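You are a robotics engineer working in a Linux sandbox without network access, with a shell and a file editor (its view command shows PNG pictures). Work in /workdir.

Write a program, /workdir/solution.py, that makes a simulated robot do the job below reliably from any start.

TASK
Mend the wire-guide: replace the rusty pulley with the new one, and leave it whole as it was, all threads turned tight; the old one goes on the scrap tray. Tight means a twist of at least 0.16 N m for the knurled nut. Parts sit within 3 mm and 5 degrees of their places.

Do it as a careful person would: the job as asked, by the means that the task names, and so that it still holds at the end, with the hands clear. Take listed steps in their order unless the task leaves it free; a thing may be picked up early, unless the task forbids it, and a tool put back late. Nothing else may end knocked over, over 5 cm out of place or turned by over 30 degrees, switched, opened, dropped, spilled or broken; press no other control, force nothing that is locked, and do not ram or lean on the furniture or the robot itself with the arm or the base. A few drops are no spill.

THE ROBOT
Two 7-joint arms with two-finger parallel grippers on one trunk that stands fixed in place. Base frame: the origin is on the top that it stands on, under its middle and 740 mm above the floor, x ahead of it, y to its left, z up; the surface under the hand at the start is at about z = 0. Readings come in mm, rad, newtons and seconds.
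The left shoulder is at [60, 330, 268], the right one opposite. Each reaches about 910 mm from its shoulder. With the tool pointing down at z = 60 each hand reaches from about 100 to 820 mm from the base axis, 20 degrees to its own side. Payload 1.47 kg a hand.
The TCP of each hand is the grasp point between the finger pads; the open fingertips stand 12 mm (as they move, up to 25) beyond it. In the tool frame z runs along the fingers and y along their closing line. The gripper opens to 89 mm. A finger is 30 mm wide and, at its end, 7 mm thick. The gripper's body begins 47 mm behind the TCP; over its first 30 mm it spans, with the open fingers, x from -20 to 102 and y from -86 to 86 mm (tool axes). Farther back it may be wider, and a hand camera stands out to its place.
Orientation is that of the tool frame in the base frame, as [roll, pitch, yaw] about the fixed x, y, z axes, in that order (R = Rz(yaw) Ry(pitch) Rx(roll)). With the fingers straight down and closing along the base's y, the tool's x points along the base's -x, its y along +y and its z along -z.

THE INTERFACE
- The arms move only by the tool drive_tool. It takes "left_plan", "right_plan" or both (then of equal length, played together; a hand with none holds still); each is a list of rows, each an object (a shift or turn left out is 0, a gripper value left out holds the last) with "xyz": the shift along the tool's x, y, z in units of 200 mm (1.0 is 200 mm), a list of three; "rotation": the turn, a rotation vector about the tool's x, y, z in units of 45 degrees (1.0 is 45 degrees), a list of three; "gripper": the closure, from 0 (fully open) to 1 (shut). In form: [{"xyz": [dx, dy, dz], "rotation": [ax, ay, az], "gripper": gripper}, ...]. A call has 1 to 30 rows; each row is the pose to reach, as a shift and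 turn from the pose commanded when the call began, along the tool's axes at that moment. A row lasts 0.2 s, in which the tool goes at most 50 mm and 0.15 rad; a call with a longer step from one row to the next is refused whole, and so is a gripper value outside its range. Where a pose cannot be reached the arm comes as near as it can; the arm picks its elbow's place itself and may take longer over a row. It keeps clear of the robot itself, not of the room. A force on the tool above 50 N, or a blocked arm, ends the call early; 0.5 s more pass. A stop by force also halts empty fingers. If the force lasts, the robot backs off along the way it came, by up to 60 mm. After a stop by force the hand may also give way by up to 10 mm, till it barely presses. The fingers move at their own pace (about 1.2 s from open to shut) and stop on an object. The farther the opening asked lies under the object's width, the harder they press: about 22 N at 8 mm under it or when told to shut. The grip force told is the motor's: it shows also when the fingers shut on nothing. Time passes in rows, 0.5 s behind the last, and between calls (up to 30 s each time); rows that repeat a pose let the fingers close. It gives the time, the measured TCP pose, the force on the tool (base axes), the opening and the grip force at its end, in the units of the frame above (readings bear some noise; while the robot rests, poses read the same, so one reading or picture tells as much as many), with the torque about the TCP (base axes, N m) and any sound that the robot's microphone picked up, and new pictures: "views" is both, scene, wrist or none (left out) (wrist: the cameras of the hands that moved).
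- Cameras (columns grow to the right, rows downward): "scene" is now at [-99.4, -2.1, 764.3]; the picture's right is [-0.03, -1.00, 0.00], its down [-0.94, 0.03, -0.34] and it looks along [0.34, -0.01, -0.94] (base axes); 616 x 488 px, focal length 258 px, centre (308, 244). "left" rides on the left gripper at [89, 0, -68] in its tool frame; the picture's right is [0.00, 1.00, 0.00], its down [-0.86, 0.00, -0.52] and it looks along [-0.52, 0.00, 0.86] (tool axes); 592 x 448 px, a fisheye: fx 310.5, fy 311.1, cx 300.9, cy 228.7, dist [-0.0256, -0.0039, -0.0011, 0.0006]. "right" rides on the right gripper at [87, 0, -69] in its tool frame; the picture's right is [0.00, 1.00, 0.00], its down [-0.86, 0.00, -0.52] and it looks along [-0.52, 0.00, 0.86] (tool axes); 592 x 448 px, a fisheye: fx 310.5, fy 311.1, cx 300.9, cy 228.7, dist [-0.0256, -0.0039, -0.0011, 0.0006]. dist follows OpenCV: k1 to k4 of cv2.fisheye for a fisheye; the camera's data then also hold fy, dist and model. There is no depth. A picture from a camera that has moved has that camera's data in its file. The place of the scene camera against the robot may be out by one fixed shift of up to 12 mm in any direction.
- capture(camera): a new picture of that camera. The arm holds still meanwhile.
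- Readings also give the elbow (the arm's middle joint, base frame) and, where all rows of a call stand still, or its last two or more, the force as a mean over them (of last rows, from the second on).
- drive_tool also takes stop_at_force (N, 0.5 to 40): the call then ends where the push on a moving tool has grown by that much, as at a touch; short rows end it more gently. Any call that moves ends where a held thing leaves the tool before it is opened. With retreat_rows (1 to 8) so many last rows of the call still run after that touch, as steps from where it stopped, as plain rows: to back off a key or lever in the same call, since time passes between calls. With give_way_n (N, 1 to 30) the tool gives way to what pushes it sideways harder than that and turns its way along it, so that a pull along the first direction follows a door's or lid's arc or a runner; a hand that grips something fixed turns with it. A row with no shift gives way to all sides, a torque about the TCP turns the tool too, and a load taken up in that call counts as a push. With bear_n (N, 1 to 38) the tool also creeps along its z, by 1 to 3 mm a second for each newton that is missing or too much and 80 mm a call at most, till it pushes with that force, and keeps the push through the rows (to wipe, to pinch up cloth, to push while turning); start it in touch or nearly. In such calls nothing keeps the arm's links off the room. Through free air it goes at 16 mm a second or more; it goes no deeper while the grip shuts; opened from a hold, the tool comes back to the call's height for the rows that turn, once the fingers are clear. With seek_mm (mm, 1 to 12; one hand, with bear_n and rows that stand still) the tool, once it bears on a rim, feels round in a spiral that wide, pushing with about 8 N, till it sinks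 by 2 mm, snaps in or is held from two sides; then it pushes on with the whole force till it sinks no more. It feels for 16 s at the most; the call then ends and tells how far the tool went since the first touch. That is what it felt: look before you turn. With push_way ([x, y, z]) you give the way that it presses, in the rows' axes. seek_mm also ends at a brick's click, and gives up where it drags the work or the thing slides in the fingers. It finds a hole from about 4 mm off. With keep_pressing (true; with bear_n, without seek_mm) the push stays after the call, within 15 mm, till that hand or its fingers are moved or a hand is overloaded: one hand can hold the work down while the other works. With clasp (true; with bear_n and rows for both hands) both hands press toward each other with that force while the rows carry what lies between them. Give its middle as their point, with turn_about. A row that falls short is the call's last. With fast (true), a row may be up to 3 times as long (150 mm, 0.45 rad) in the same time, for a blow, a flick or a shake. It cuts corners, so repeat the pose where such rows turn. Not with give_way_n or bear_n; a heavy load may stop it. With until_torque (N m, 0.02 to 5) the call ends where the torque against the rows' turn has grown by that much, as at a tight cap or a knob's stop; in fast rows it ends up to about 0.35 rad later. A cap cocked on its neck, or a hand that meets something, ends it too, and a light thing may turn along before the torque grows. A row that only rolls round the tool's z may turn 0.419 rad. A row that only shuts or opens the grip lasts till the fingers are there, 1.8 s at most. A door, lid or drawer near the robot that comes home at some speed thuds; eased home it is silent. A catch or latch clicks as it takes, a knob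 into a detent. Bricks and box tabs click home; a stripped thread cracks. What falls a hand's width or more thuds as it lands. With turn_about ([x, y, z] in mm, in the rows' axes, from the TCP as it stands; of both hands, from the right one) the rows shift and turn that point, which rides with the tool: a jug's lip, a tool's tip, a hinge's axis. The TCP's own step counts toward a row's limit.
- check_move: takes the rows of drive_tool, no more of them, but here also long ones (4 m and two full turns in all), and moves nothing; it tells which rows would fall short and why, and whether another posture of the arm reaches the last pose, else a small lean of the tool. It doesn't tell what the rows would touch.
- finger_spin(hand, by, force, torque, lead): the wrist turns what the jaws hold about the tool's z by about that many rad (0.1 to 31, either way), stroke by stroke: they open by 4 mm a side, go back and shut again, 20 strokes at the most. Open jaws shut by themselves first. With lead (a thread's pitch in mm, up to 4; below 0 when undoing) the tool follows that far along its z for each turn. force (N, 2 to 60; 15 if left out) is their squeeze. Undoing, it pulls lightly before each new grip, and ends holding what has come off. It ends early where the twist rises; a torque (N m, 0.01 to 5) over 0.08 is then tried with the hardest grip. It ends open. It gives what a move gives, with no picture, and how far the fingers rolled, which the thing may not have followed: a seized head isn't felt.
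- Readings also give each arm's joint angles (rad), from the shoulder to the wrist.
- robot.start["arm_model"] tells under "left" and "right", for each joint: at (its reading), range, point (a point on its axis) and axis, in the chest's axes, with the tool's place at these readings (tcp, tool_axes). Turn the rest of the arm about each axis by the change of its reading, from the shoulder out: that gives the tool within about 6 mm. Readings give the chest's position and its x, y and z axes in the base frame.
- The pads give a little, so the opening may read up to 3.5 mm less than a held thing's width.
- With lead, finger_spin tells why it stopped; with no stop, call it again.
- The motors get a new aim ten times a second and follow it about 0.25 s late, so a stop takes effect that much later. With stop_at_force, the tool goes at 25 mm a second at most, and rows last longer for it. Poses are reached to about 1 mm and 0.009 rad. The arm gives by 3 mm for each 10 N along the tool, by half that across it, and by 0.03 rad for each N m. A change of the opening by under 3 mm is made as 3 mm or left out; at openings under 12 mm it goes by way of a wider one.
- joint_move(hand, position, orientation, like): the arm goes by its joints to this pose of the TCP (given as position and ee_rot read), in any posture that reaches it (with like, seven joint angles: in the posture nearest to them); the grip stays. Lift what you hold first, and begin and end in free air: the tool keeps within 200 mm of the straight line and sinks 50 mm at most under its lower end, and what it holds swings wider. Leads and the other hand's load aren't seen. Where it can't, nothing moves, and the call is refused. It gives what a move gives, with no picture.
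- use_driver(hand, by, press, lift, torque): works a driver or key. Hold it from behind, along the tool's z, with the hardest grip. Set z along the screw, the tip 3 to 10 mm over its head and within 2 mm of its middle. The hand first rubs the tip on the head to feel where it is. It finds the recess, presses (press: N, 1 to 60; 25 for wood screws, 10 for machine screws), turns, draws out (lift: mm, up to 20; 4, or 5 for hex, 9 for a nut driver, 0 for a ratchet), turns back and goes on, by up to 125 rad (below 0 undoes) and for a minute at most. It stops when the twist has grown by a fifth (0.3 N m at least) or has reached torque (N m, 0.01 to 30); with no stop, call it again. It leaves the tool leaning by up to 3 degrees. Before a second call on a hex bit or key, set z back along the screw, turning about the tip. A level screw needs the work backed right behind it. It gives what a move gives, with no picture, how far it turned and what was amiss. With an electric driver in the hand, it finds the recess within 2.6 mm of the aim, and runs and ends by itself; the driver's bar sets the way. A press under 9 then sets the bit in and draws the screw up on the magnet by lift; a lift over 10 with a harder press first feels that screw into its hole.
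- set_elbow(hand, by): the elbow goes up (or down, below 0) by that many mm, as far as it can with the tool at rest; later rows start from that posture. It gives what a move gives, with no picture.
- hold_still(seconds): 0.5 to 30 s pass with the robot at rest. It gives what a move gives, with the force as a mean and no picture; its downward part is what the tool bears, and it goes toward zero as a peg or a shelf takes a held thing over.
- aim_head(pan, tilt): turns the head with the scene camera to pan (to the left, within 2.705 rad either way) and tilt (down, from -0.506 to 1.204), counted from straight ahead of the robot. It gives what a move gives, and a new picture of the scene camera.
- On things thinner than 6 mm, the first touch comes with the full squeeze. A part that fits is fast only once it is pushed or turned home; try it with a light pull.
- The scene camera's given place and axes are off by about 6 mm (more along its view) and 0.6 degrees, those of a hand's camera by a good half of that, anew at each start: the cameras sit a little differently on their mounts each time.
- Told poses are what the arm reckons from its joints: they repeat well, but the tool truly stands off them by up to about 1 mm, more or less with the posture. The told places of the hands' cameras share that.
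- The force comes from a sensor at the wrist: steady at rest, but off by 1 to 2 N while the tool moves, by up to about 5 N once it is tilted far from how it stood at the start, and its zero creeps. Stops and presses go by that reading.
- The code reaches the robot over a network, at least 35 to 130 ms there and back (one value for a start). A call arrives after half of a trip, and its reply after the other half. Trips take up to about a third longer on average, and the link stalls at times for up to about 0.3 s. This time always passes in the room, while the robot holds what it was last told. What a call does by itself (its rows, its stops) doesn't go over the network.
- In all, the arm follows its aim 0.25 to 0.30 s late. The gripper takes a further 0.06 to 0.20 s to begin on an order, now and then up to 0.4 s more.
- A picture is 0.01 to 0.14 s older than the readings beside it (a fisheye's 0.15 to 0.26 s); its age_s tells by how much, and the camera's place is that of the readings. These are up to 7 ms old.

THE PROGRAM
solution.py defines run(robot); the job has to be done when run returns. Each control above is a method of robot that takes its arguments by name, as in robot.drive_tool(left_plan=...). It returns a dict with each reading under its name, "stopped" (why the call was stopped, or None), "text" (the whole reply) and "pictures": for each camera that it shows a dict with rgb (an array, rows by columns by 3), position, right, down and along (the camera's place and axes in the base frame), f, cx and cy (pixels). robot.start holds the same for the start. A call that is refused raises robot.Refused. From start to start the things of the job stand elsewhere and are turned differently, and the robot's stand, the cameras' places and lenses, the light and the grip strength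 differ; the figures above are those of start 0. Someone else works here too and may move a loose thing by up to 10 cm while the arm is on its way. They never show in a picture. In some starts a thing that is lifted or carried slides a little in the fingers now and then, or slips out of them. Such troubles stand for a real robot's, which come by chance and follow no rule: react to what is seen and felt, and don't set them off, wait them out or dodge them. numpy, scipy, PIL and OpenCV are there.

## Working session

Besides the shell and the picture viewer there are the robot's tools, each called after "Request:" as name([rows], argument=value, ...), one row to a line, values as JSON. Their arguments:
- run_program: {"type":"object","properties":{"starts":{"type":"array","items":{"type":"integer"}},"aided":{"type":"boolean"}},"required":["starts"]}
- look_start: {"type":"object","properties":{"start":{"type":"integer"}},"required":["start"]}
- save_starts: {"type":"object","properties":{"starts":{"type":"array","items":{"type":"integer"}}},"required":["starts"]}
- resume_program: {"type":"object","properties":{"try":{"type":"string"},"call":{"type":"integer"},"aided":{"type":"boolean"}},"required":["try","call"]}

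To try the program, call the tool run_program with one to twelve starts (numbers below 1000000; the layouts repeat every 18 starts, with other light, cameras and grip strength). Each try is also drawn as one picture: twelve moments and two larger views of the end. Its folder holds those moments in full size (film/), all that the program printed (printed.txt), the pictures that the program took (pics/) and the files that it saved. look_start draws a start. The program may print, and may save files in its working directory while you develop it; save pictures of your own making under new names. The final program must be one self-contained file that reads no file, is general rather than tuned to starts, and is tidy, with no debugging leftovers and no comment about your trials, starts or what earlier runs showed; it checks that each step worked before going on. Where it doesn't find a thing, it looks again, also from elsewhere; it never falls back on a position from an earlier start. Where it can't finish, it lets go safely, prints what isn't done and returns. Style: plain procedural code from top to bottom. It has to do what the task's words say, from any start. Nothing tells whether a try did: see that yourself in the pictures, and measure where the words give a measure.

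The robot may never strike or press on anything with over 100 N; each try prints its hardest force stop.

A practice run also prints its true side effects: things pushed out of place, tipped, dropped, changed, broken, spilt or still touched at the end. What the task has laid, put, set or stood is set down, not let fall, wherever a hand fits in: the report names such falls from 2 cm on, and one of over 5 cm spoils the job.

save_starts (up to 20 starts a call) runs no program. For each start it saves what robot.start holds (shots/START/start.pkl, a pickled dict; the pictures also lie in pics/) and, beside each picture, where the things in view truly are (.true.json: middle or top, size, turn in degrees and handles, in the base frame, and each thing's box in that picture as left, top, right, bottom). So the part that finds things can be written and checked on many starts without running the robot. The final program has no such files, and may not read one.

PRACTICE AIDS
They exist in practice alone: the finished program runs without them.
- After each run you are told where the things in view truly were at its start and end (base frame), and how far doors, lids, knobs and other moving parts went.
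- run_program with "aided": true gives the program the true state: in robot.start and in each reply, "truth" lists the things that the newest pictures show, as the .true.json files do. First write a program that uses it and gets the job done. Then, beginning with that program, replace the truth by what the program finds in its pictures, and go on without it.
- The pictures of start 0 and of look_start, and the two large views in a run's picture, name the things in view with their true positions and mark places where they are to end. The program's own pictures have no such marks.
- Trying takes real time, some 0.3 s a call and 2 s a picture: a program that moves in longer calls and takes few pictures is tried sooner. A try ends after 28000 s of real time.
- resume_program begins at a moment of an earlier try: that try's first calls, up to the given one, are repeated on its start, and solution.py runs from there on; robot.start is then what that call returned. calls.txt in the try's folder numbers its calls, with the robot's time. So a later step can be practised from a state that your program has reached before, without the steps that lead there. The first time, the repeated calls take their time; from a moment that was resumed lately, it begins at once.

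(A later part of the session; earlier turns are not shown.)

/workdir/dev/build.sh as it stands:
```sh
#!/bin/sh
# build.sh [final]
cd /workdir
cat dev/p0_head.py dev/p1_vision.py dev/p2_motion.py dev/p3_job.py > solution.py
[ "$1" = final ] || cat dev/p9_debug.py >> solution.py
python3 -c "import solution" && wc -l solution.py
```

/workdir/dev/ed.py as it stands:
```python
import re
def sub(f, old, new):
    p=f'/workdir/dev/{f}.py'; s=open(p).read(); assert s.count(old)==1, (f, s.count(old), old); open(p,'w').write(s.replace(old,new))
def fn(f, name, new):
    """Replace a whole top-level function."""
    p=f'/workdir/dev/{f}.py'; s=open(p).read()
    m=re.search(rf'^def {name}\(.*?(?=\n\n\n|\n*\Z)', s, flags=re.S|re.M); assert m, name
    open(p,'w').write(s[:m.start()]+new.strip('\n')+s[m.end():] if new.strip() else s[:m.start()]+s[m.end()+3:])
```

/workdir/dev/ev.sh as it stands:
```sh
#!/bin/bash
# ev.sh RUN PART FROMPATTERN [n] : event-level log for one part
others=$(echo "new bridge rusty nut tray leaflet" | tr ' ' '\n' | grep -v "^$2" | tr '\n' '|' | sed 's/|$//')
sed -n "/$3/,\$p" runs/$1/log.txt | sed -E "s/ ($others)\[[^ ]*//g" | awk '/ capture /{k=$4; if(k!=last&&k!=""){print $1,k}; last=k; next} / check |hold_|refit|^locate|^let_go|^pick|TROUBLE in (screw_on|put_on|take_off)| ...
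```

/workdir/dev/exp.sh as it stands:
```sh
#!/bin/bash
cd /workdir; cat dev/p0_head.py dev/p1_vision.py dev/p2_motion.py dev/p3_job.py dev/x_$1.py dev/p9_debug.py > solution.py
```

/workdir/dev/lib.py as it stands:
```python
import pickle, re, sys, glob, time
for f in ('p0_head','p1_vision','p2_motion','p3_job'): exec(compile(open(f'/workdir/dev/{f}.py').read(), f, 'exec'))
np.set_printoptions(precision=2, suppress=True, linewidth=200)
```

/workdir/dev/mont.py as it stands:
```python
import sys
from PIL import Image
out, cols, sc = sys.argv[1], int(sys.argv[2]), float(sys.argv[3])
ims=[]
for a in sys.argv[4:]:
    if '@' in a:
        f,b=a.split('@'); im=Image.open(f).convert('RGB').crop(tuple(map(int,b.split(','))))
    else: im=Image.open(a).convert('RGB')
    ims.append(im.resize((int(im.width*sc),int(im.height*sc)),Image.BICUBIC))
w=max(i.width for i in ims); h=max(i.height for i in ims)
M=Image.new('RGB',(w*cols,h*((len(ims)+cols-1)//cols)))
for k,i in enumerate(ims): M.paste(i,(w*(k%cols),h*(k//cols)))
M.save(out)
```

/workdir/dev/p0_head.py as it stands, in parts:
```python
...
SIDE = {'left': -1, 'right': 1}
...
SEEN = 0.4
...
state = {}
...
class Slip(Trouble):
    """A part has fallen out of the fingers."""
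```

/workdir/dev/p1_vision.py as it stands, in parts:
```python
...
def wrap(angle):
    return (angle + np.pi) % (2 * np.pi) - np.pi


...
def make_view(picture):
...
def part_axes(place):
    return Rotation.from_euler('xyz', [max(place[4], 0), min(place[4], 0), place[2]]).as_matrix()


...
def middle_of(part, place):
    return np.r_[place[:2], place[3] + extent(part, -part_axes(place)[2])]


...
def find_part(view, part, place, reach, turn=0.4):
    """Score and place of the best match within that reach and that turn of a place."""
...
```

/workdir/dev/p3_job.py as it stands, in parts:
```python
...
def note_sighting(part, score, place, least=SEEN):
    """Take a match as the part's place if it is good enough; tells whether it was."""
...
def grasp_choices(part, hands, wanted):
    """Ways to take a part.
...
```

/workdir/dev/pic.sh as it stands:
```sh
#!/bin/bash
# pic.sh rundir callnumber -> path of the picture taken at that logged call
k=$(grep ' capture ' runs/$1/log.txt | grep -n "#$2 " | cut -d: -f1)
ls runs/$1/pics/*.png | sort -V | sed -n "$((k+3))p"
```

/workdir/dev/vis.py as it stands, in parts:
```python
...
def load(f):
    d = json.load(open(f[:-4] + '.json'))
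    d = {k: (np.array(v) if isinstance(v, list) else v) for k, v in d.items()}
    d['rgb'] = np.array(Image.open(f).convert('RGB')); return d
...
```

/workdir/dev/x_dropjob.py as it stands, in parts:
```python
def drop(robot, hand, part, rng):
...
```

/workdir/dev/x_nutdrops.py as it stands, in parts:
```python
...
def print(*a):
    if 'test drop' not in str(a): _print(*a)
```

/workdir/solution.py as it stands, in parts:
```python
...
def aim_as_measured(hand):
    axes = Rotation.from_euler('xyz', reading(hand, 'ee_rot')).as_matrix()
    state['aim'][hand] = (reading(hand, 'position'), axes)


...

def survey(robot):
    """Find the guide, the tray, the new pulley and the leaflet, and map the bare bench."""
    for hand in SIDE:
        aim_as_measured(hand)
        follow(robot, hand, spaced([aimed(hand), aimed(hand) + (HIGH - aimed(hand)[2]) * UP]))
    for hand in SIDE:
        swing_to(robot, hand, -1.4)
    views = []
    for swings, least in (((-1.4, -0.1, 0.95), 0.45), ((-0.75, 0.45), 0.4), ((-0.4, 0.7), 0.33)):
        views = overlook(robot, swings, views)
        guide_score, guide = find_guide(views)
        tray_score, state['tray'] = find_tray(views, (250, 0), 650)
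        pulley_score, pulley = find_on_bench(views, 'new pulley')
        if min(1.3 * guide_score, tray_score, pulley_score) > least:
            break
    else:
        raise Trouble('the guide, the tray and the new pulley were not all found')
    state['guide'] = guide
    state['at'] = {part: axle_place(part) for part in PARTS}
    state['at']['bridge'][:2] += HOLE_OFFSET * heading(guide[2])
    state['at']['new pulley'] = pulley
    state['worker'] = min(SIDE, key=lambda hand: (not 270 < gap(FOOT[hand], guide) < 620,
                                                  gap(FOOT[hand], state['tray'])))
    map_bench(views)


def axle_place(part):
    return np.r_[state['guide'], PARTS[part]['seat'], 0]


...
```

Request:
run_program(starts=[431,432,433,434,435,436,437,449,450,451,452,453], aided=true)

```text
start 431: the program ran to its end; ended at 639 s after 401 calls; force stops 0; side effects: none; picture: runs/036_start431/film.png
truly, at the start (base frame, mm): new pulley middle [90.0, 210.0, 7.0], turned 129.0 degrees; pulley bridge middle [170.0, -56.0, 77.0], turned -90.0 degrees; knurled nut middle [170.0, -30.0, 92.0], turned -90.0 degrees; rusty pulley middle [170.0, -30.0, 65.0], turned -90.0 degrees; scrap tray middle [223.0, -367.0, 14.0], turned -27.0 degrees; leaflet middle [394.0, -31.0, 133.0], turned -75.0 degrees; clamp strap middle [420.0, -470.0, 6.0], turned -93.0 degrees
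truly, at the end (base frame, mm): new pulley middle [170.0, -30.0, 65.0], turned -112.0 degrees; pulley bridge middle [170.0, -56.0, 77.0], turned 90.0 degrees; knurled nut middle [170.0, -30.0, 92.0], turned 97.0 degrees; rusty pulley middle [227.0, -370.0, 11.0], turned -176.0 degrees; scrap tray middle [223.0, -367.0, 14.0], turned -27.0 degrees; leaflet middle [394.0, -31.0, 133.0], turned -75.0 degrees
Could not put the bridge back: the bridge slipped out of the fingers
The wire-guide is mended; the nut was turned to 0.25 N m.
calls 401 t 639.0 cpu 53 elbow 426.1 fmax 5

start 432: the program ran to its end; ended at 501 s after 329 calls; force stops 0; side effects: none; picture: runs/036_start432/film.png
truly, at the start (base frame, mm): new pulley middle [74.0, 225.0, 7.0], turned 178.0 degrees; pulley bridge middle [170.0, 44.0, 77.0], turned -90.0 degrees; knurled nut middle [170.0, 70.0, 92.0], turned -90.0 degrees; rusty pulley middle [170.0, 70.0, 65.0], turned -90.0 degrees; scrap tray middle [203.0, -198.0, 14.0], turned -145.0 degrees; leaflet middle [474.0, 82.0, 133.0], turned -86.0 degrees
truly, at the end (base frame, mm): new pulley middle [170.0, 70.0, 65.0], turned -140.0 degrees; pulley bridge middle [170.0, 44.0, 77.0], turned -90.0 degrees; knurled nut middle [170.0, 70.0, 92.0], turned 75.0 degrees; rusty pulley middle [203.0, -198.0, 11.0], turned -113.0 degrees; scrap tray middle [202.0, -198.0, 14.0], turned -145.0 degrees; leaflet middle [474.0, 82.0, 133.0], turned -86.0 degrees
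The wire-guide is mended; the nut was turned to 0.25 N m.
calls 329 t 501.3 cpu 13 elbow 471.0 fmax 5

start 433: the program ran to its end; ended at 393 s after 235 calls; force stops 0; side effects: none; picture: runs/036_start433/film.png
truly, at the start (base frame, mm): new pulley middle [459.0, -135.0, 7.0], turned -164.0 degrees; pulley bridge middle [380.0, 6.0, 77.0], turned 90.0 degrees; knurled nut middle [380.0, -20.0, 92.0], turned 90.0 degrees; rusty pulley middle [380.0, -20.0, 65.0], turned 90.0 degrees; scrap tray middle [399.0, 328.0, 14.0], turned -130.0 degrees; leaflet middle [203.0, -9.0, 133.0], turned 93.0 degrees
truly, at the end (base frame, mm): new pulley middle [380.0, -20.0, 65.0], turned 166.0 degrees; pulley bridge middle [380.0, 6.0, 77.0], turned 89.0 degrees; knurled nut middle [380.0, -20.0, 92.0], turned -62.0 degrees; rusty pulley middle [397.0, 325.0, 11.0], turned 76.0 degrees; scrap tray middle [399.0, 328.0, 14.0], turned -130.0 degrees; leaflet middle [203.0, -9.0, 133.0], turned 93.0 degrees; guide wheel carton middle [5.0, -450.0, 25.0], turned 98.0 degrees
The wire-guide is mended; the nut was turned to 0.26 N m.
calls 235 t 393.1 cpu 11 elbow 451.0 fmax 4

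start 434: the program ran to its end; ended at 461 s after 279 calls; force stops 0; side effects: none; picture: runs/036_start434/film.png
truly, at the start (base frame, mm): new pulley middle [197.0, 252.0, 7.0], turned 9.0 degrees; pulley bridge middle [120.0, 44.0, 77.0], turned -90.0 degrees; knurled nut middle [120.0, 70.0, 92.0], turned -90.0 degrees; rusty pulley middle [120.0, 70.0, 65.0], turned -90.0 degrees; scrap tray middle [177.0, -170.0, 14.0], turned 121.0 degrees; guide wheel carton middle [495.0, 500.0, 25.0], turned -82.0 degrees; leaflet middle [407.0, 115.0, 133.0], turned -99.0 degrees
truly, at the end (base frame, mm): new pulley middle [120.0, 70.0, 65.0], turned 89.0 degrees; pulley bridge middle [120.0, 44.0, 77.0], turned -90.0 degrees; knurled nut middle [120.0, 70.0, 92.0], turned 29.0 degrees; rusty pulley middle [180.0, -169.0, 11.0], turned -96.0 degrees; scrap tray middle [177.0, -170.0, 14.0], turned 121.0 degrees; leaflet middle [407.0, 115.0, 133.0], turned -99.0 degrees
The wire-guide is mended; the nut was turned to 0.27 N m.
calls 279 t 461.2 cpu 12 elbow 378.0 fmax 5

start 435: the program ran to its end; ended at 547 s after 420 calls; force stops 0; side effects: none; picture: runs/036_start435/film.png
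truly, at the start (base frame, mm): new pulley middle [59.0, 136.0, 7.0], turned -135.0 degrees; pulley bridge middle [170.0, 144.0, 77.0], turned -90.0 degrees; knurled nut middle [170.0, 170.0, 92.0], turned -90.0 degrees; rusty pulley middle [170.0, 170.0, 65.0], turned -90.0 degrees; scrap tray middle [301.0, -88.0, 14.0], turned -49.0 degrees; leaflet middle [376.0, 244.0, 133.0], turned -88.0 degrees; clamp strap middle [420.0, -270.0, 6.0], turned -93.0 degrees; leaflet middle [751.0, -230.0, 133.0], turned 90.0 degrees; guide wheel carton middle [545.0, 600.0, 25.0], turned -82.0 degrees
truly, at the end (base frame, mm): new pulley middle [170.0, 170.0, 65.0], turned 14.0 degrees; pulley bridge middle [170.0, 144.0, 77.0], turned -90.0 degrees; knurled nut middle [170.0, 170.0, 92.0], turned 37.0 degrees; rusty pulley middle [304.0, -91.0, 11.0], turned -55.0 degrees; scrap tray middle [301.0, -88.0, 14.0], turned -49.0 degrees; leaflet middle [376.0, 244.0, 133.0], turned -88.0 degrees
Could not put the new pulley on: the new pulley slipped out of the fingers
The wire-guide is mended; the nut was turned to 0.25 N m.
calls 420 t 547.2 cpu 19 elbow 440.0 fmax 4

start 436: the program ran to its end; ended at 464 s after 301 calls; force stops 0; side effects: none; picture: runs/036_start436/film.png
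truly, at the start (base frame, mm): new pulley middle [91.0, 210.0, 7.0], turned -124.0 degrees; pulley bridge middle [170.0, -56.0, 77.0], turned -90.0 degrees; knurled nut middle [170.0, -30.0, 92.0], turned -90.0 degrees; rusty pulley middle [170.0, -30.0, 65.0], turned -90.0 degrees; scrap tray middle [269.0, -331.0, 14.0], turned 11.0 degrees; leaflet middle [418.0, 15.0, 133.0], turned -94.0 degrees; clamp strap middle [420.0, -470.0, 6.0], turned -93.0 degrees
truly, at the end (base frame, mm): new pulley middle [170.0, -30.0, 65.0], turned -166.0 degrees; pulley bridge middle [170.0, -56.0, 77.0], turned -90.0 degrees; knurled nut middle [170.0, -30.0, 92.0], turned 73.0 degrees; rusty pulley middle [273.0, -330.0, 11.0], turned -151.0 degrees; scrap tray middle [269.0, -331.0, 14.0], turned 11.0 degrees; leaflet middle [418.0, 15.0, 133.0], turned -94.0 degrees
The wire-guide is mended; the nut was turned to 0.26 N m.
calls 301 t 463.9 cpu 12 elbow 494.0 fmax 4

start 437: the program ran to its end; ended at 395 s after 258 calls; force stops 0; side effects: none; picture: runs/036_start437/film.png
truly, at the start (base frame, mm): new pulley middle [261.0, 227.0, 7.0], turned 148.0 degrees; pulley bridge middle [170.0, 44.0, 77.0], turned -90.0 degrees; knurled nut middle [170.0, 70.0, 92.0], turned -90.0 degrees; rusty pulley middle [170.0, 70.0, 65.0], turned -90.0 degrees; scrap tray middle [192.0, -172.0, 14.0], turned 36.0 degrees; leaflet middle [441.0, 74.0, 133.0], turned -97.0 degrees
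truly, at the end (base frame, mm): new pulley middle [170.0, 70.0, 65.0], turned 164.0 degrees; pulley bridge middle [170.0, 44.0, 77.0], turned -90.0 degrees; knurled nut middle [170.0, 70.0, 92.0], turned 81.0 degrees; rusty pulley middle [195.0, -172.0, 11.0], turned -113.0 degrees; scrap tray middle [193.0, -172.0, 14.0], turned 36.0 degrees; leaflet middle [441.0, 74.0, 133.0], turned -97.0 degrees
The wire-guide is mended; the nut was turned to 0.26 N m.
calls 258 t 395.3 cpu 11 elbow 456.8 fmax 3

start 449: the program ran to its end; ended at 492 s after 306 calls; force stops 0; side effects: none; picture: runs/036_start449/film.png
truly, at the start (base frame, mm): new pulley middle [90.0, 210.0, 7.0], turned 129.0 degrees; pulley bridge middle [170.0, -56.0, 77.0], turned -90.0 degrees; knurled nut middle [170.0, -30.0, 92.0], turned -90.0 degrees; rusty pulley middle [170.0, -30.0, 65.0], turned -90.0 degrees; scrap tray middle [223.0, -367.0, 14.0], turned -27.0 degrees; leaflet middle [394.0, -31.0, 133.0], turned -75.0 degrees; clamp strap middle [420.0, -470.0, 6.0], turned -93.0 degrees
truly, at the end (base frame, mm): new pulley middle [170.0, -30.0, 65.0], turned -112.0 degrees; pulley bridge middle [170.0, -56.0, 77.0], turned -90.0 degrees; knurled nut middle [170.0, -30.0, 92.0], turned 65.0 degrees; rusty pulley middle [223.0, -367.0, 11.0], turned 177.0 degrees; scrap tray middle [223.0, -367.0, 14.0], turned -27.0 degrees; leaflet middle [394.0, -31.0, 133.0], turned -75.0 degrees
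The wire-guide is mended; the nut was turned to 0.24 N m.
calls 306 t 492.1 cpu 12 elbow 433.1 fmax 8

start 450: the program ran to its end; ended at 484 s after 321 calls; force stops 0; side effects: none; picture: runs/036_start450/film.png
truly, at the start (base frame, mm): new pulley middle [74.0, 225.0, 7.0], turned 178.0 degrees; pulley bridge middle [170.0, 44.0, 77.0], turned -90.0 degrees; knurled nut middle [170.0, 70.0, 92.0], turned -90.0 degrees; rusty pulley middle [170.0, 70.0, 65.0], turned -90.0 degrees; scrap tray middle [203.0, -198.0, 14.0], turned -145.0 degrees; leaflet middle [474.0, 82.0, 133.0], turned -86.0 degrees; clamp strap middle [420.0, -370.0, 6.0], turned -93.0 degrees
truly, at the end (base frame, mm): new pulley middle [170.0, 70.0, 65.0], turned -170.0 degrees; pulley bridge middle [170.0, 44.0, 77.0], turned -90.0 degrees; knurled nut middle [170.0, 70.0, 92.0], turned 50.0 degrees; rusty pulley middle [207.0, -200.0, 11.0], turned -111.0 degrees; scrap tray middle [203.0, -198.0, 14.0], turned -145.0 degrees; leaflet middle [474.0, 82.0, 133.0], turned -86.0 degrees
The wire-guide is mended; the nut was turned to 0.25 N m.
calls 321 t 483.9 cpu 12 elbow 472.0 fmax 5

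start 451: the program ran to its end; ended at 474 s after 291 calls; force stops 0; side effects: none; picture: runs/036_start451/film.png
truly, at the start (base frame, mm): new pulley middle [459.0, -135.0, 7.0], turned -164.0 degrees; pulley bridge middle [380.0, 6.0, 77.0], turned 90.0 degrees; knurled nut middle [380.0, -20.0, 92.0], turned 90.0 degrees; rusty pulley middle [380.0, -20.0, 65.0], turned 90.0 degrees; scrap tray middle [399.0, 328.0, 14.0], turned -130.0 degrees; leaflet middle [203.0, -9.0, 133.0], turned 93.0 degrees; clamp strap middle [130.0, 420.0, 6.0], turned 87.0 degrees
truly, at the end (base frame, mm): new pulley middle [380.0, -20.0, 65.0], turned 164.0 degrees; pulley bridge middle [380.0, 6.0, 77.0], turned 90.0 degrees; knurled nut middle [380.0, -20.0, 92.0], turned -108.0 degrees; rusty pulley middle [400.0, 327.0, 11.0], turned 76.0 degrees; scrap tray middle [399.0, 328.0, 14.0], turned -130.0 degrees; leaflet middle [203.0, -9.0, 133.0], turned 93.0 degrees; guide wheel carton middle [5.0, -450.0, 25.0], turned 98.0 degrees
Could not put the new pulley on: the new pulley slipped out of the fingers
The wire-guide is mended; the nut was turned to 0.26 N m.
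calls 291 t 474.1 cpu 15 elbow 450.0 fmax 4

start 452: the program ran to its end; ended at 442 s after 268 calls; force stops 0; side effects: none; picture: runs/036_start452/film.png
truly, at the start (base frame, mm): new pulley middle [197.0, 252.0, 7.0], turned 9.0 degrees; pulley bridge middle [120.0, 44.0, 77.0], turned -90.0 degrees; knurled nut middle [120.0, 70.0, 92.0], turned -90.0 degrees; rusty pulley middle [120.0, 70.0, 65.0], turned -90.0 degrees; scrap tray middle [177.0, -170.0, 14.0], turned 121.0 degrees; leaflet middle [407.0, 115.0, 133.0], turned -99.0 degrees; guide wheel carton middle [495.0, 500.0, 25.0], turned -82.0 degrees
truly, at the end (base frame, mm): new pulley middle [120.0, 70.0, 65.0], turned 104.0 degrees; pulley bridge middle [120.0, 44.0, 77.0], turned -89.0 degrees; knurled nut middle [120.0, 70.0, 92.0], turned 80.0 degrees; rusty pulley middle [176.0, -175.0, 11.0], turned -98.0 degrees; scrap tray middle [177.0, -170.0, 14.0], turned 121.0 degrees; leaflet middle [407.0, 115.0, 133.0], turned -99.0 degrees
The wire-guide is mended; the nut was turned to 0.25 N m.
calls 268 t 441.7 cpu 11 elbow 454.9 fmax 3

start 453: the program ran to its end; ended at 520 s after 517 calls; force stops 0; side effects: none; picture: runs/036_start453/film.png
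truly, at the start (base frame, mm): new pulley middle [59.0, 136.0, 7.0], turned -135.0 degrees; pulley bridge middle [170.0, 144.0, 77.0], turned -90.0 degrees; knurled nut middle [170.0, 170.0, 92.0], turned -90.0 degrees; rusty pulley middle [170.0, 170.0, 65.0], turned -90.0 degrees; scrap tray middle [301.0, -88.0, 14.0], turned -49.0 degrees; leaflet middle [376.0, 244.0, 133.0], turned -88.0 degrees; guide wheel carton middle [545.0, 600.0, 25.0], turned -82.0 degrees; clamp strap middle [420.0, -270.0, 6.0], turned -93.0 degrees
truly, at the end (base frame, mm): new pulley middle [170.0, 170.0, 65.0], turned 166.0 degrees; pulley bridge middle [170.0, 144.0, 77.0], turned -90.0 degrees; knurled nut middle [170.0, 170.0, 92.0], turned 56.0 degrees; rusty pulley middle [304.0, -90.0, 11.0], turned -52.0 degrees; scrap tray middle [301.0, -88.0, 14.0], turned -49.0 degrees; leaflet middle [376.0, 244.0, 133.0], turned -88.0 degrees
The wire-guide is mended; the nut was turned to 0.25 N m.
calls 517 t 520.4 cpu 16 elbow 510.0 fmax 3
```

```bash
cd /workdir; dev/ev.sh 036_start431 bridge "^put_on bridge" 22 | grep -v found; fs=""; for r in 036_start449 036_start431 034_start427; do n=$(sed -n '/^put_on bridge/,/^screw_on/p' runs/$r/log.txt | grep " capture " | tail -2 | awk '{print substr($1,2)}'); for k in $n; do fs="$fs $(dev/pic.sh $r $k)@200,130,400,448"; done; done; python3 dev/mont.py /tmp/m.png 6 1.35 $fs
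```

```text
put_on bridge
#221 bridge[272,-132,5]-90/0
 #228 338.8 r 12 [257.4,-120.1,78.0] [0.002,1.567] w 6.0 0.1 J [ 0.9 -0.1 -0. -0.7] E [ 33 -369 561] the held thing left the tool
put_on bridge
search bridge
#235 bridge[274,-133,5]-94/0
 sight bridge 3 0.90 [ 273.89 -135.7 -1.62 0. -0.13]
lay_aside right right
 #304 471.8 r 9 stop3 [272.1,-141.8,26.2] [-0.002,-1.051] w 22.0 28.1 J [0.3 0.5 0.2 1.6] E [ 54 -304 565] TOUCH
#307 bridge[269,-136,5]-60/0
#321 bridge[170,-58,117]90/0
 sits_well right -> True
slide_on right [169.73 -55.77 98. 1.57 0. ] 3.5
 #325 496.5 r 13 stop5 [170.0,-55.0,98.0] [0.0,1.566] w 22.0 27.7 J [ 1. 0.2 0.1 -0.5] E [ 19 -376 559] TOUCH
#328 bridge[170,-56,77]90/0
screw_on nut
```

View /tmp/m.png

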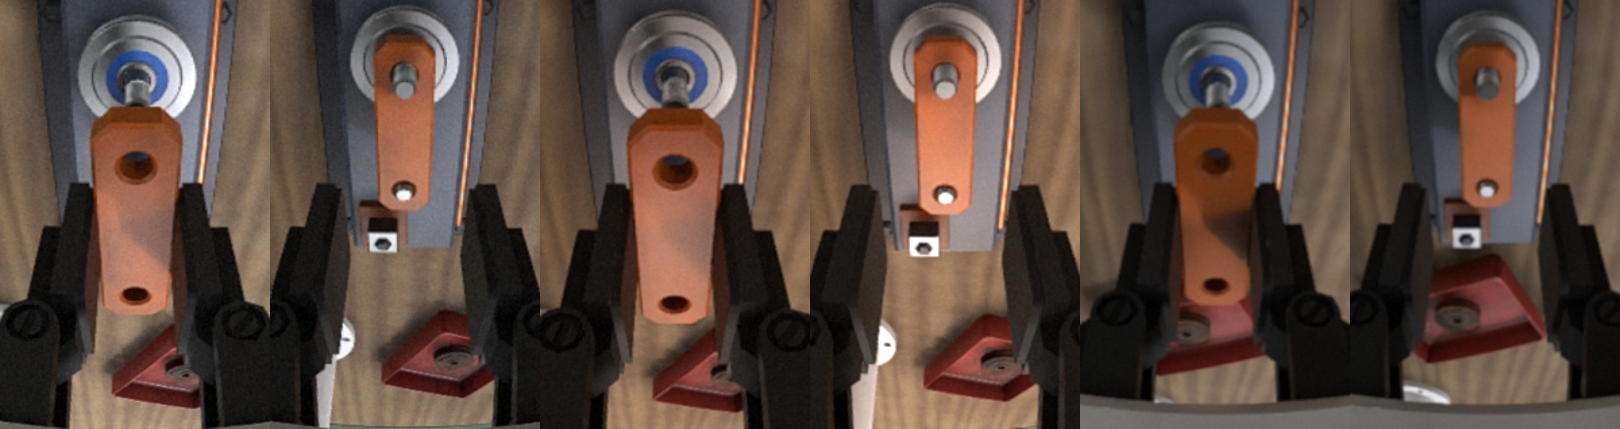

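```bash
cd /workdir && python3 - <<'E'
import sys; sys.path.insert(0,'dev')
from ed import *
fn('p3_job', 'note_sighting', '''def note_sighting(part, score, place, least=SEEN):
    """Take a match as the part's place if it is good enough; tells whether it was.

    The bridge's ends look alike, so it is taken to have turned as little as possible.
    """
    if score > least:
        if part == 'bridge' and np.cos(place[2] - state['at'][part][2]) < 0:
            place[2], place[4] = wrap(place[2] + np.pi), 2 * np.pi * np.sign(place[4]) - place[4]
        state['at'][part] = place
        state['lost'].discard(part)
    else:
        state['lost'].add(part)
    return score > least
''')
E
cat > /tmp/t.py <<'E'
exec(open('/workdir/dev/lib.py').read())
import subprocess; sys.path.insert(0,'dev'); from vis import load
run='036_start431'
state.update(pickle.load(open(f'runs/{run}/state.pkl','rb'))); state['bridge seat']=state['at']['bridge'].copy()
view=make_view(load(subprocess.getoutput(f'dev/pic.sh {run} 235')))
for tilt in (0,-0.13,-0.7,1.08,np.pi/2):
    a=np.array([273.9,-135.7,-1.62,0,tilt]); state['at']['bridge']=np.array([257,-120,1.567,72,0.])
    note_sighting('bridge',1,a.copy()); b=state['at']['bridge']; out=[]
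    for p in (a,b):
        state['at']['bridge']=p; c=min(grasp_choices('bridge',SIDE,'right'),key=lambda c:c[0])
        print(p, middle_of('bridge',p)[2].round(2), '%.2f'%find_part(view,'bridge',p,10)[0], part_axes(p)[:,0], round(c[0],1), c[2][3:], round(c[3]))
E
python3 /tmp/t.py; grep -m1 "mount" runs/036_start431/log.txt; sed -n '/^put_on bridge/,$p' runs/036_start431/log.txt | grep -m1 -A5 "left the tool" | cut -c1-90; sed -n '/^take_off nut/,/^take_off bridge/p' runs/036_start431/log.txt | grep "found nut"; grep -n "def note_sighting" -B3 -A18 dev/p3_job.py | tail -8
```

```text
[ 273.9  -135.7    -1.62    0.      0.  ] 5.0 0.69 [-0.05 -1.   -0.  ] 9.8 [-1.62  0.  ] 34
[ 273.9  -135.7     1.52    0.      0.  ] 5.0 0.69 [0.05 1.   0.  ] 7.8 [1.52 0.  ] 34
[ 273.9  -135.7    -1.62    0.     -0.13] 9.88 0.76 [-0.05 -0.99  0.13] 10.2 [-1.62  0.  ] 34
[ 273.9  -135.7     1.52    0.     -6.15] 9.88 0.76 [ 0.05  0.99 -0.13] 8.2 [1.52 0.  ] 34
[ 273.9  -135.7    -1.62    0.     -0.7 ] 28.3 0.33 [-0.04 -0.76  0.64] 11.8 [-1.62  0.  ] 34
[ 273.9  -135.7     1.52    0.     -5.58] 28.3 0.33 [ 0.04  0.76 -0.64] 8.8 [1.52 0.  ] 34
[ 273.9  -135.7    -1.62    0.      1.08] 12.06 0.42 [-0.05 -1.    0.  ] 13.6 [3.09 0.15] 88
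[ 273.9  -135.7     1.52    0.      5.2 ] 12.06 0.42 [0.05 1.   0.  ] 13.6 [3.09 0.15] 88
[ 273.9  -135.7    -1.62    0.      1.57] 11.0 0.47 [-0.05 -1.   -0.  ] 23.4 [3.09 0.15] 88
[ 273.9  -135.7     1.52    0.      4.71] 11.0 0.47 [ 0.05  1.   -0.  ] 23.4 [3.09 0.15] 88
    mount [-0.32 -0.42  7.82 -0.3   0.39  0.21] [169.84 -30.08  -1.46  82.     0.  ]
  #228 338.8 drive r 12  [257.4, -120.1, 78.0] [0.002, 1.567] F [0.1, -0.4, 0.2] M 0.01 w 
TROUBLE in put_on the bridge slipped out of the fingers
let_go
  #229 339.8 drive r 1  [257.4, -119.9, 78.1] [0.002, 1.567] F [0.1, 0.1, 0.0] M 0.0 w 16.
  #230 342.2 drive r 5 stop25 [257.1, -120.2, 123.1] [0.002, 1.567] F [0.1, -0.2, -0.1] M 
put_on bridge
    found nut 0.88 [180.47 106.23  -1.63   0.     0.  ]
150-        state['lost'].add(part)
151-    return score > least
152-
153-
154-def locate(robot, hand, part, least=SEEN):
155-    """Update a part's place from where the hand is; tells whether the part was seen there."""
156-    return note_sighting(part, *find_part(look(robot, hand), part, state['at'][part], 20), least)
157-
```

```bash
cd /workdir && python3 - <<'E'
import pickle, zlib, base64, numpy as np
s = pickle.load(open('runs/036_start431/state.pkl','rb'))
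blob = base64.b64encode(zlib.compress(pickle.dumps(s))).decode()
open('dev/x_edge.py','w').write(f'''

def survey(robot):
    import pickle, zlib, base64
    state.update(pickle.loads(zlib.decompress(base64.b64decode("{blob}"))))
    state['guide'][:] = (169.84, -30.08, -1.57)
    state['mount']['right'] = np.array([-0.32, -0.42, 7.82, -0.3 / 57, 0.39 / 57, 0.21 / 57])
    state['at']['nut'] = np.array([180.5, 106.2, 0, 0, 0])
    state['at']['new pulley'] = axle_place('rusty pulley')
    state['at']['rusty pulley'] = np.r_[state['tray'], 4, 0]
    state['at']['bridge'] = np.array([257., -120, 1.567, 72, 0])
    state['bridge seat'] = np.array([169.8, -56.08, 1.571, 72, 0])
    state['lost'].add('bridge'); state['active'] = 'right'
    for hand in SIDE: aim_as_measured(hand)
def measure_axle(robot): pass
def take_off(robot, part): pass
def put_on_tray(robot, part): pass
_po = put_on
def put_on(robot, part):
    if part == 'bridge': _po(robot, part)
''')
E
dev/exp.sh edge
```

```text
(no output)
```

Request:
resume_program(try="036_start431", call=230, aided=true)

```text
start 431: the program ran to its end; ended at 584 s after 142 calls; force stops 0; side effects: none; picture: runs/037_start431/film.png
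truly, at the start (base frame, mm): new pulley middle [90.0, 210.0, 7.0], turned 129.0 degrees; pulley bridge middle [170.0, -56.0, 77.0], turned -90.0 degrees; knurled nut middle [170.0, -30.0, 92.0], turned -90.0 degrees; rusty pulley middle [170.0, -30.0, 65.0], turned -90.0 degrees; scrap tray middle [223.0, -367.0, 14.0], turned -27.0 degrees; leaflet middle [394.0, -31.0, 133.0], turned -75.0 degrees; clamp strap middle [420.0, -470.0, 6.0], turned -93.0 degrees
truly, at the end (base frame, mm): new pulley middle [170.0, -30.0, 65.0], turned -112.0 degrees; pulley bridge middle [170.0, -56.0, 77.0], turned -90.0 degrees; knurled nut middle [170.0, -30.0, 92.0], turned 91.0 degrees; rusty pulley middle [227.0, -370.0, 11.0], turned -176.0 degrees; scrap tray middle [223.0, -367.0, 14.0], turned -27.0 degrees; leaflet middle [394.0, -31.0, 133.0], turned -75.0 degrees
The wire-guide is mended; the nut was turned to 0.25 N m.
calls 142 t 584.1 cpu 41 elbow 530.0 fmax 4
```

```bash
cd /workdir && dev/ev.sh 037_start431 bridge "^put_on bridge" 12; rm dev/x_edge.py; cat dev/x_dropjob.py
```

```text
put_on bridge
search bridge
#5 bridge[274,-133,5]-94/0
 sight bridge 3 0.88 [ 272.93 -134.37 1.5 0. 0. ]
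 found bridge 0.88 [ 274.13 -132.97 1.5 0. 0. ]
#58 bridge[170,-56,117]-90/0
 sits_well right -> True
slide_on right [169.8 -56.27 98.4 1.57 0. ] 3.5
 #62 439.7 r 13 stop5 [170.2,-55.8,98.2] [0.0,1.569] w 22.0 27.7 J [ 1.1 0.1 0.1 -0.4] E [ 30 -380 560] TOUCH
#65 bridge[170,-56,77]-90/0
 found bridge 0.61 [170.2 -56.01 1.58 72. 0. ]
screw_on nut


def drop(robot, hand, part, rng):
    a = rng.uniform(-2.4, 2.4) if rng.uniform() < 0.4 else rng.uniform(-1.2, 1.6)
    start = aimed(hand); start[2] += 112 - held_place(hand)[3]
    follow(robot, hand, spaced([aimed(hand), start]))
    d = rng.uniform(12, 55)
    end = start + np.r_[d * heading(a), 0, 0, 0]
    state['at'][part] = np.r_[held_place(hand)[:3], PARTS[part]['seat'] + THREAD_LENGTH * (part == 'nut'), 0]; state['at'][part][:2] += (d + 30) * heading(a)
    state['held'] = None; state['lost'].add(part)
    drive(robot, hand, [start + (end - start) * 0.5, end, end + (end - start) / d * 10], {2: state['grip']['width'] + 14})


_plan = {}; _pick = pick; _rng = []; _sits = sits_well
def pick(robot, part, wanted):
    hand = _pick(robot, part, wanted)
    if not _rng:
        _rng.append(np.random.default_rng(int(abs(robot.start['pictures']['left']['rgb'].sum()))))
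        _plan.update({'nut': _rng[0].integers(2), 'bridge': _rng[0].integers(2), 'rusty pulley': 0, 'new pulley': 1})
    if _plan.get(part) == 0:
        del _plan[part]; drop(robot, hand, part, _rng[0]); raise Slip('test drop')
    return hand
def sits_well(robot, hand):
    part = state['held']
    if _plan.get(part) == 1:
        del _plan[part]; drop(robot, hand, part, _rng[0]); raise Slip('test drop')
    return _sits(robot, hand)
_print = print
def print(*a):
    if 'test drop' not in str(a): _print(*a)
```

```bash
cd /workdir && python3 - <<'E'
src = open('dev/x_dropjob.py').read().split('_plan = {}')[0]
open('dev/x_bridgedrops.py','w').write(src + '''_rng = []; _sits = sits_well; _left = [4]
def sits_well(robot, hand):
    if not _rng: _rng.append(np.random.default_rng(int(abs(robot.start['pictures']['left']['rgb'].sum()))))
    if _left[0]:
        _left[0] -= 1; drop(robot, hand, state['held'], _rng[0]); raise Slip('test drop')
    return _sits(robot, hand)
def put_on_tray(robot, part): pass
def screw_on(robot, part): state['twist'] = 0
_po = put_on
def put_on(robot, part):
    if part == 'bridge': _po(robot, part)
_print = print
def print(*a):
    if 'test drop' not in str(a) and 'mended' not in str(a): _print(*a)
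''')
E
dev/exp.sh bridgedrops
```

```text
(no output)
```

Request:
run_program(starts=[460,461,462,464,465,466,469,470], aided=true)

```text
start 460: the program ran to its end; ended at 1472 s after 918 calls; force stops 0; side effects: none; picture: runs/038_start460/film.png
truly, at the start (base frame, mm): new pulley middle [240.0, 132.0, 7.0], turned 145.0 degrees; pulley bridge middle [170.0, 44.0, 77.0], turned -90.0 degrees; knurled nut middle [170.0, 70.0, 92.0], turned -90.0 degrees; rusty pulley middle [170.0, 70.0, 65.0], turned -90.0 degrees; scrap tray middle [296.0, -255.0, 14.0], turned 92.0 degrees; leaflet middle [455.0, 57.0, 133.0], turned -91.0 degrees; guide wheel carton middle [545.0, 500.0, 25.0], turned -82.0 degrees; clamp strap middle [420.0, -370.0, 6.0], turned -93.0 degrees
truly, at the end (base frame, mm): new pulley middle [240.0, 132.0, 7.0], turned 145.0 degrees; pulley bridge middle [51.0, 24.0, 11.0], turned -72.0 degrees; knurled nut middle [288.0, -4.0, 10.0], turned 45.0 degrees; rusty pulley middle [170.0, 70.0, 65.0], turned -90.0 degrees; scrap tray middle [296.0, -255.0, 14.0], turned 92.0 degrees
Could not put the bridge back: the bridge is not to be seen
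Could not put the bridge back: the bridge is not to be seen
Could not put the bridge back: the bridge is not to be seen
Could not put the bridge back: no hand can get at the bridge
Could not put the bridge back: the bridge is not to be seen
Could not put the bridge back: no hand can get at the bridge
Not done: put the bridge back; screw the nut on tight
calls 918 t 1472.1 cpu 431 elbow 522.9 fmax 5

start 461: the program ran to its end; ended at 1435 s after 1063 calls; force stops 0; side effects: none; picture: runs/038_start461/film.png
truly, at the start (base frame, mm): new pulley middle [121.0, 221.0, 7.0], turned 171.0 degrees; pulley bridge middle [170.0, 44.0, 77.0], turned -90.0 degrees; knurled nut middle [170.0, 70.0, 92.0], turned -90.0 degrees; rusty pulley middle [170.0, 70.0, 65.0], turned -90.0 degrees; scrap tray middle [282.0, -186.0, 14.0], turned 130.0 degrees; leaflet middle [414.0, 153.0, 133.0], turned -103.0 degrees; guide wheel carton middle [545.0, 500.0, 25.0], turned -82.0 degrees; clamp strap middle [420.0, -370.0, 6.0], turned -93.0 degrees
truly, at the end (base frame, mm): new pulley middle [121.0, 221.0, 7.0], turned 171.0 degrees; pulley bridge middle [31.0, 48.0, 11.0], turned -47.0 degrees; knurled nut middle [248.0, 181.0, 10.0], turned 29.0 degrees; rusty pulley middle [170.0, 70.0, 65.0], turned -92.0 degrees; scrap tray middle [312.0, -265.0, 14.0], turned 130.0 degrees; leaflet middle [414.0, 153.0, 133.0], turned -103.0 degrees
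Could not put the bridge back: no hand can get at the bridge
Could not put the bridge back: no hand can get at the bridge
Could not put the bridge back: no hand can get at the bridge
Could not put the bridge back: no hand can get at the bridge
Could not put the bridge back: no hand can get at the bridge
Could not put the bridge back: the bridge is not to be seen
Not done: put the bridge back; screw the nut on tight
calls 1063 t 1435.3 cpu 469 elbow 428.0 fmax 3

start 462: the program ran to its end; ended at 824 s after 637 calls; force stops 0; side effects: none; picture: runs/038_start462/film.png
truly, at the start (base frame, mm): new pulley middle [162.0, 360.0, 7.0], turned -85.0 degrees; pulley bridge middle [170.0, 144.0, 77.0], turned -90.0 degrees; knurled nut middle [170.0, 170.0, 92.0], turned -90.0 degrees; rusty pulley middle [170.0, 170.0, 65.0], turned -90.0 degrees; scrap tray middle [158.0, -142.0, 14.0], turned 21.0 degrees; leaflet middle [468.0, 165.0, 133.0], turned -93.0 degrees; guide wheel carton middle [545.0, 600.0, 25.0], turned -82.0 degrees
truly, at the end (base frame, mm): pulley spacer middle [170.0, 170.0, 52.0], turned -90.0 degrees; new pulley middle [162.0, 360.0, 7.0], turned -85.0 degrees; pulley bridge middle [170.0, 144.0, 77.0], turned -90.0 degrees; knurled nut middle [304.0, 176.0, 10.0], turned 107.0 degrees; rusty pulley middle [170.0, 170.0, 65.0], turned -90.0 degrees; scrap tray middle [158.0, -142.0, 14.0], turned 21.0 degrees; leaflet middle [479.0, 166.0, 133.0], turned -92.0 degrees
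calls 637 t 824.2 cpu 232 elbow 422.9 fmax 4

start 464: the program ran to its end; ended at 1687 s after 1237 calls; force stops 1, the hardest at 50 N; side effects: wh bridge on the floor; picture: runs/038_start464/film.png
truly, at the start (base frame, mm): pulley spacer middle [170.0, -130.0, 52.0], turned -90.0 degrees; new pulley middle [83.0, 69.0, 7.0], turned 48.0 degrees; pulley bridge middle [170.0, -156.0, 77.0], turned -90.0 degrees; knurled nut middle [170.0, -130.0, 92.0], turned -90.0 degrees; rusty pulley middle [170.0, -130.0, 65.0], turned -90.0 degrees; scrap tray middle [119.0, -497.0, 14.0], turned 11.0 degrees; leaflet middle [459.0, -216.0, 133.0], turned -94.0 degrees; clamp strap middle [420.0, -570.0, 6.0], turned -93.0 degrees; leaflet middle [752.0, -530.0, 133.0], turned 90.0 degrees
truly, at the end (base frame, mm): new pulley middle [83.0, 69.0, 7.0], turned 48.0 degrees; knurled nut middle [319.0, -101.0, 10.0], turned 31.0 degrees; rusty pulley middle [170.0, -130.0, 65.0], turned -90.0 degrees; scrap tray middle [119.0, -497.0, 14.0], turned 11.0 degrees; leaflet middle [459.0, -216.0, 133.0], turned -94.0 degrees
Could not put the bridge back: something is in the way of the fingers at the bridge
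Could not put the bridge back: the bridge is not to be seen
Could not put the bridge back: the bridge is not to be seen
Could not put the bridge back: the bridge is not to be seen
Could not put the bridge back: the bridge is not to be seen
Not done: put the bridge back; screw the nut on tight
calls 1237 t 1686.9 cpu 418 elbow 392.9 fmax 3

start 465: the program ran to its end; ended at 751 s after 624 calls; force stops 0; side effects: none; picture: runs/038_start465/film.png
truly, at the start (base frame, mm): new pulley middle [92.0, 49.0, 7.0], turned 70.0 degrees; pulley bridge middle [170.0, 44.0, 77.0], turned -90.0 degrees; knurled nut middle [170.0, 70.0, 92.0], turned -90.0 degrees; rusty pulley middle [170.0, 70.0, 65.0], turned -90.0 degrees; scrap tray middle [69.0, -159.0, 14.0], turned -163.0 degrees; leaflet middle [382.0, 69.0, 133.0], turned -103.0 degrees; guide wheel carton middle [545.0, 500.0, 25.0], turned -82.0 degrees; clamp strap middle [420.0, -370.0, 6.0], turned -93.0 degrees
truly, at the end (base frame, mm): new pulley middle [92.0, 49.0, 7.0], turned 70.0 degrees; pulley bridge middle [170.0, 44.0, 77.0], turned -90.0 degrees; knurled nut middle [224.0, 190.0, 10.0], turned 0.0 degrees; rusty pulley middle [170.0, 70.0, 65.0], turned -87.0 degrees; scrap tray middle [69.0, -159.0, 14.0], turned -163.0 degrees; leaflet middle [399.0, 68.0, 133.0], turned -101.0 degrees
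Could not put the bridge back: the bridge slipped out of the fingers
calls 624 t 750.7 cpu 248 elbow 431.8 fmax 3

start 466: the program ran to its end; ended at 1116 s after 1086 calls; force stops 0; side effects: none; picture: runs/038_start466/film.png
truly, at the start (base frame, mm): new pulley middle [-3.0, 221.0, 7.0], turned 5.0 degrees; pulley bridge middle [170.0, 44.0, 77.0], turned -90.0 degrees; knurled nut middle [170.0, 70.0, 92.0], turned -90.0 degrees; rusty pulley middle [170.0, 70.0, 65.0], turned -90.0 degrees; scrap tray middle [151.0, -183.0, 14.0], turned -46.0 degrees; leaflet middle [490.0, -15.0, 133.0], turned -88.0 degrees; guide wheel carton middle [545.0, 500.0, 25.0], turned -82.0 degrees; clamp strap middle [420.0, -370.0, 6.0], turned -93.0 degrees
truly, at the end (base frame, mm): new pulley middle [-3.0, 221.0, 7.0], turned 5.0 degrees; pulley bridge middle [170.0, 44.0, 77.0], turned 90.0 degrees; knurled nut middle [356.0, 67.0, 10.0], turned 87.0 degrees; rusty pulley middle [170.0, 70.0, 65.0], turned -98.0 degrees; scrap tray middle [151.0, -183.0, 14.0], turned -46.0 degrees; leaflet middle [495.0, -14.0, 133.0], turned -87.0 degrees
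Could not put the bridge back: the bridge slipped out of the fingers
Could not put the bridge back: the fingers missed the bridge
calls 1086 t 1116.1 cpu 337 elbow 487.8 fmax 2

start 469: the program ran to its end; ended at 1290 s after 1330 calls; force stops 0; side effects: none; picture: runs/038_start469/film.png
truly, at the start (base frame, mm): new pulley middle [459.0, -135.0, 7.0], turned -164.0 degrees; pulley bridge middle [380.0, 6.0, 77.0], turned 90.0 degrees; knurled nut middle [380.0, -20.0, 92.0], turned 90.0 degrees; rusty pulley middle [380.0, -20.0, 65.0], turned 90.0 degrees; scrap tray middle [399.0, 328.0, 14.0], turned -130.0 degrees; leaflet middle [203.0, -9.0, 133.0], turned 93.0 degrees
truly, at the end (base frame, mm): new pulley middle [459.0, -135.0, 7.0], turned -164.0 degrees; pulley bridge middle [380.0, 6.0, 77.0], turned 90.0 degrees; knurled nut middle [506.0, 1.0, 10.0], turned -92.0 degrees; rusty pulley middle [380.0, -20.0, 65.0], turned 90.0 degrees; scrap tray middle [399.0, 328.0, 14.0], turned -130.0 degrees; leaflet middle [203.0, -9.0, 133.0], turned 93.0 degrees; guide wheel carton middle [5.0, -450.0, 25.0], turned 98.0 degrees
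Could not put the bridge back: the bridge slipped out of the fingers
Could not put the bridge back: the fingers missed the bridge
Could not put the bridge back: the fingers missed the bridge
Could not put the bridge back: the fingers missed the bridge
Could not put the bridge back: the bridge slipped out of the fingers
calls 1330 t 1290.0 cpu 260 elbow 423.9 fmax 4

start 470: the program ran to its end; ended at 837 s after 795 calls; force stops 0; side effects: none; picture: runs/038_start470/film.png
truly, at the start (base frame, mm): pulley spacer middle [120.0, 70.0, 52.0], turned -90.0 degrees; new pulley middle [197.0, 252.0, 7.0], turned 9.0 degrees; pulley bridge middle [120.0, 44.0, 77.0], turned -90.0 degrees; knurled nut middle [120.0, 70.0, 92.0], turned -90.0 degrees; rusty pulley middle [120.0, 70.0, 65.0], turned -90.0 degrees; scrap tray middle [177.0, -170.0, 14.0], turned 121.0 degrees; leaflet middle [407.0, 115.0, 133.0], turned -99.0 degrees; guide wheel carton middle [495.0, 500.0, 25.0], turned -82.0 degrees; clamp strap middle [370.0, -370.0, 6.0], turned -93.0 degrees
truly, at the end (base frame, mm): pulley spacer middle [120.0, 70.0, 52.0], turned -89.0 degrees; new pulley middle [197.0, 252.0, 7.0], turned 9.0 degrees; pulley bridge middle [120.0, 44.0, 77.0], turned -90.0 degrees; knurled nut middle [234.0, 125.0, 10.0], turned 76.0 degrees; rusty pulley middle [120.0, 70.0, 65.0], turned -87.0 degrees; scrap tray middle [177.0, -170.0, 14.0], turned 121.0 degrees; leaflet middle [410.0, 115.0, 133.0], turned -99.0 degrees
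Could not put the bridge back: the bridge slipped out of the fingers
calls 795 t 837.2 cpu 214 elbow 495.0 fmax 3
```

```bash
cd /workdir && dev/build.sh final; grep -n "stops so far" runs/038_start464/log.txt | head -2 | cut -c1-260; dev/ev.sh 038_start464 bridge "^put_on bridge" 45
```

```text
1558 solution.py
444:  #527 738.7 drive l 4 stop4 [294.7, -20.5, 41.5] [-1.044, 0.78] F [-1.6, -0.9, -2.4] M -0.07 w 75.9 28.2 J [ 1.8 -0.5 -0.6  2.5] E [ 33 110 465] the force on the tool passed its limit at 50 N (the readings are from after the stop); cmd is now the measured
445:  #528 740.3 drive l 3 stop20 [294.3, -20.1, 65.8] [-1.044, 0.78] F [-1.3, -0.8, -2.5] M -0.04 w 75.9 27.8 J [ 1.8 -0.5 -0.6  2.5] E [ 34 123 479]  stops so far=1, the hardest at 50 N
put_on bridge
#124 bridge[290,-217,5]-90/0
 found bridge 0.77 [ 290.2 -217. -1.58 0. 0. ]
TROUBLE in sits_well test drop
put_on bridge
search bridge
#140 bridge[304,-144,5]133/180
 sight bridge 3 0.75 [ 303.17 -145.63 -0.84 0. 0. ]
 found bridge 0.78 [ 304.17 -144.63 -0.82 0. 0. ]
 #197 297.6 l 4 stop6 [302.2,-143.7,46.6] [-0.455,-0.831] w 34.5 0.0 J [ 1.3 -0.2 -0.8 1. ] E [119 186 521] TOUCH
TROUBLE in pick something is in the way of the fingers at the bridge
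put_on bridge
search bridge
 sight bridge 3 0.76 [ 303.16 -146.02 -0.84 0. 0. ]
 found bridge 0.74 [ 299.56 -143.02 -0.82 0. 0. ]
calibrate right bridge
 found bridge 0.81 [ 305.36 -139.42 -0.81 0. 0. ]
 found bridge 0.72 [ 308.96 -145.82 -0.82 0. 0. ]
 found bridge 0.79 [ 304.44 -144.23 -0.82 0. 0. ]
 found bridge 0.76 [ 304.6 -144.17 -0.82 0. 0. ]
 mount [ 1.66 3.67 -0.57 -0.08 0.18 0.07] [ 304.28 -144.2 -0.82 0. 0. ]
 found bridge 0.79 [ 303.88 -144.6 -0.82 0. 0. ]
lay_aside right left
 #307 431.6 r 9 stop3 [314.1,-61.1,26.3] [0.0,2.096] w 22.1 28.0 J [ 1. -0.2 0. -1.3] E [ 112 -265 554] TOUCH
#310 bridge[301,-39,5]120/180
 found bridge 0.80 [301.21 -39.41 -1.04 0. 0. ]
 found bridge 0.78 [301.41 -39.41 -1.05 0. 0. ]
TROUBLE in sits_well test drop
put_on bridge
search bridge
#339 bridge[259,-155,5]-77/0
 sight bridge 3 0.71 [ 258.08 -157.13 -1.32 0. 0. ]
 found bridge 0.76 [ 259.48 -155.93 -1.34 0. 0. ]
TROUBLE in sits_well test drop
put_on bridge
search bridge
#386 bridge[329,-148,11]-38/90
 sight bridge 3 0.63 [ 327.77 -148.42 2.46 0. 1.57]
 found bridge 0.88 [ 328.77 -148.22 -0.67 0. 4.71]
lay_aside left left
 #427 637.1 l 9 stop3 [295.8,-221.5,46.5] [0.146,-1.051] w 9.9 27.7 J [ 0.9 0.3 -0.2 0.2] E [193 127 439] TOUCH
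#430 bridge[293,-217,11]-60/90
 found bridge 0.24 [ 296.42 -211.45 -1.06 0. 0. ]
search bridge
 sight bridge 3 0.64 [ 292.82 -218.38 -1.08 0. 1.57]
```

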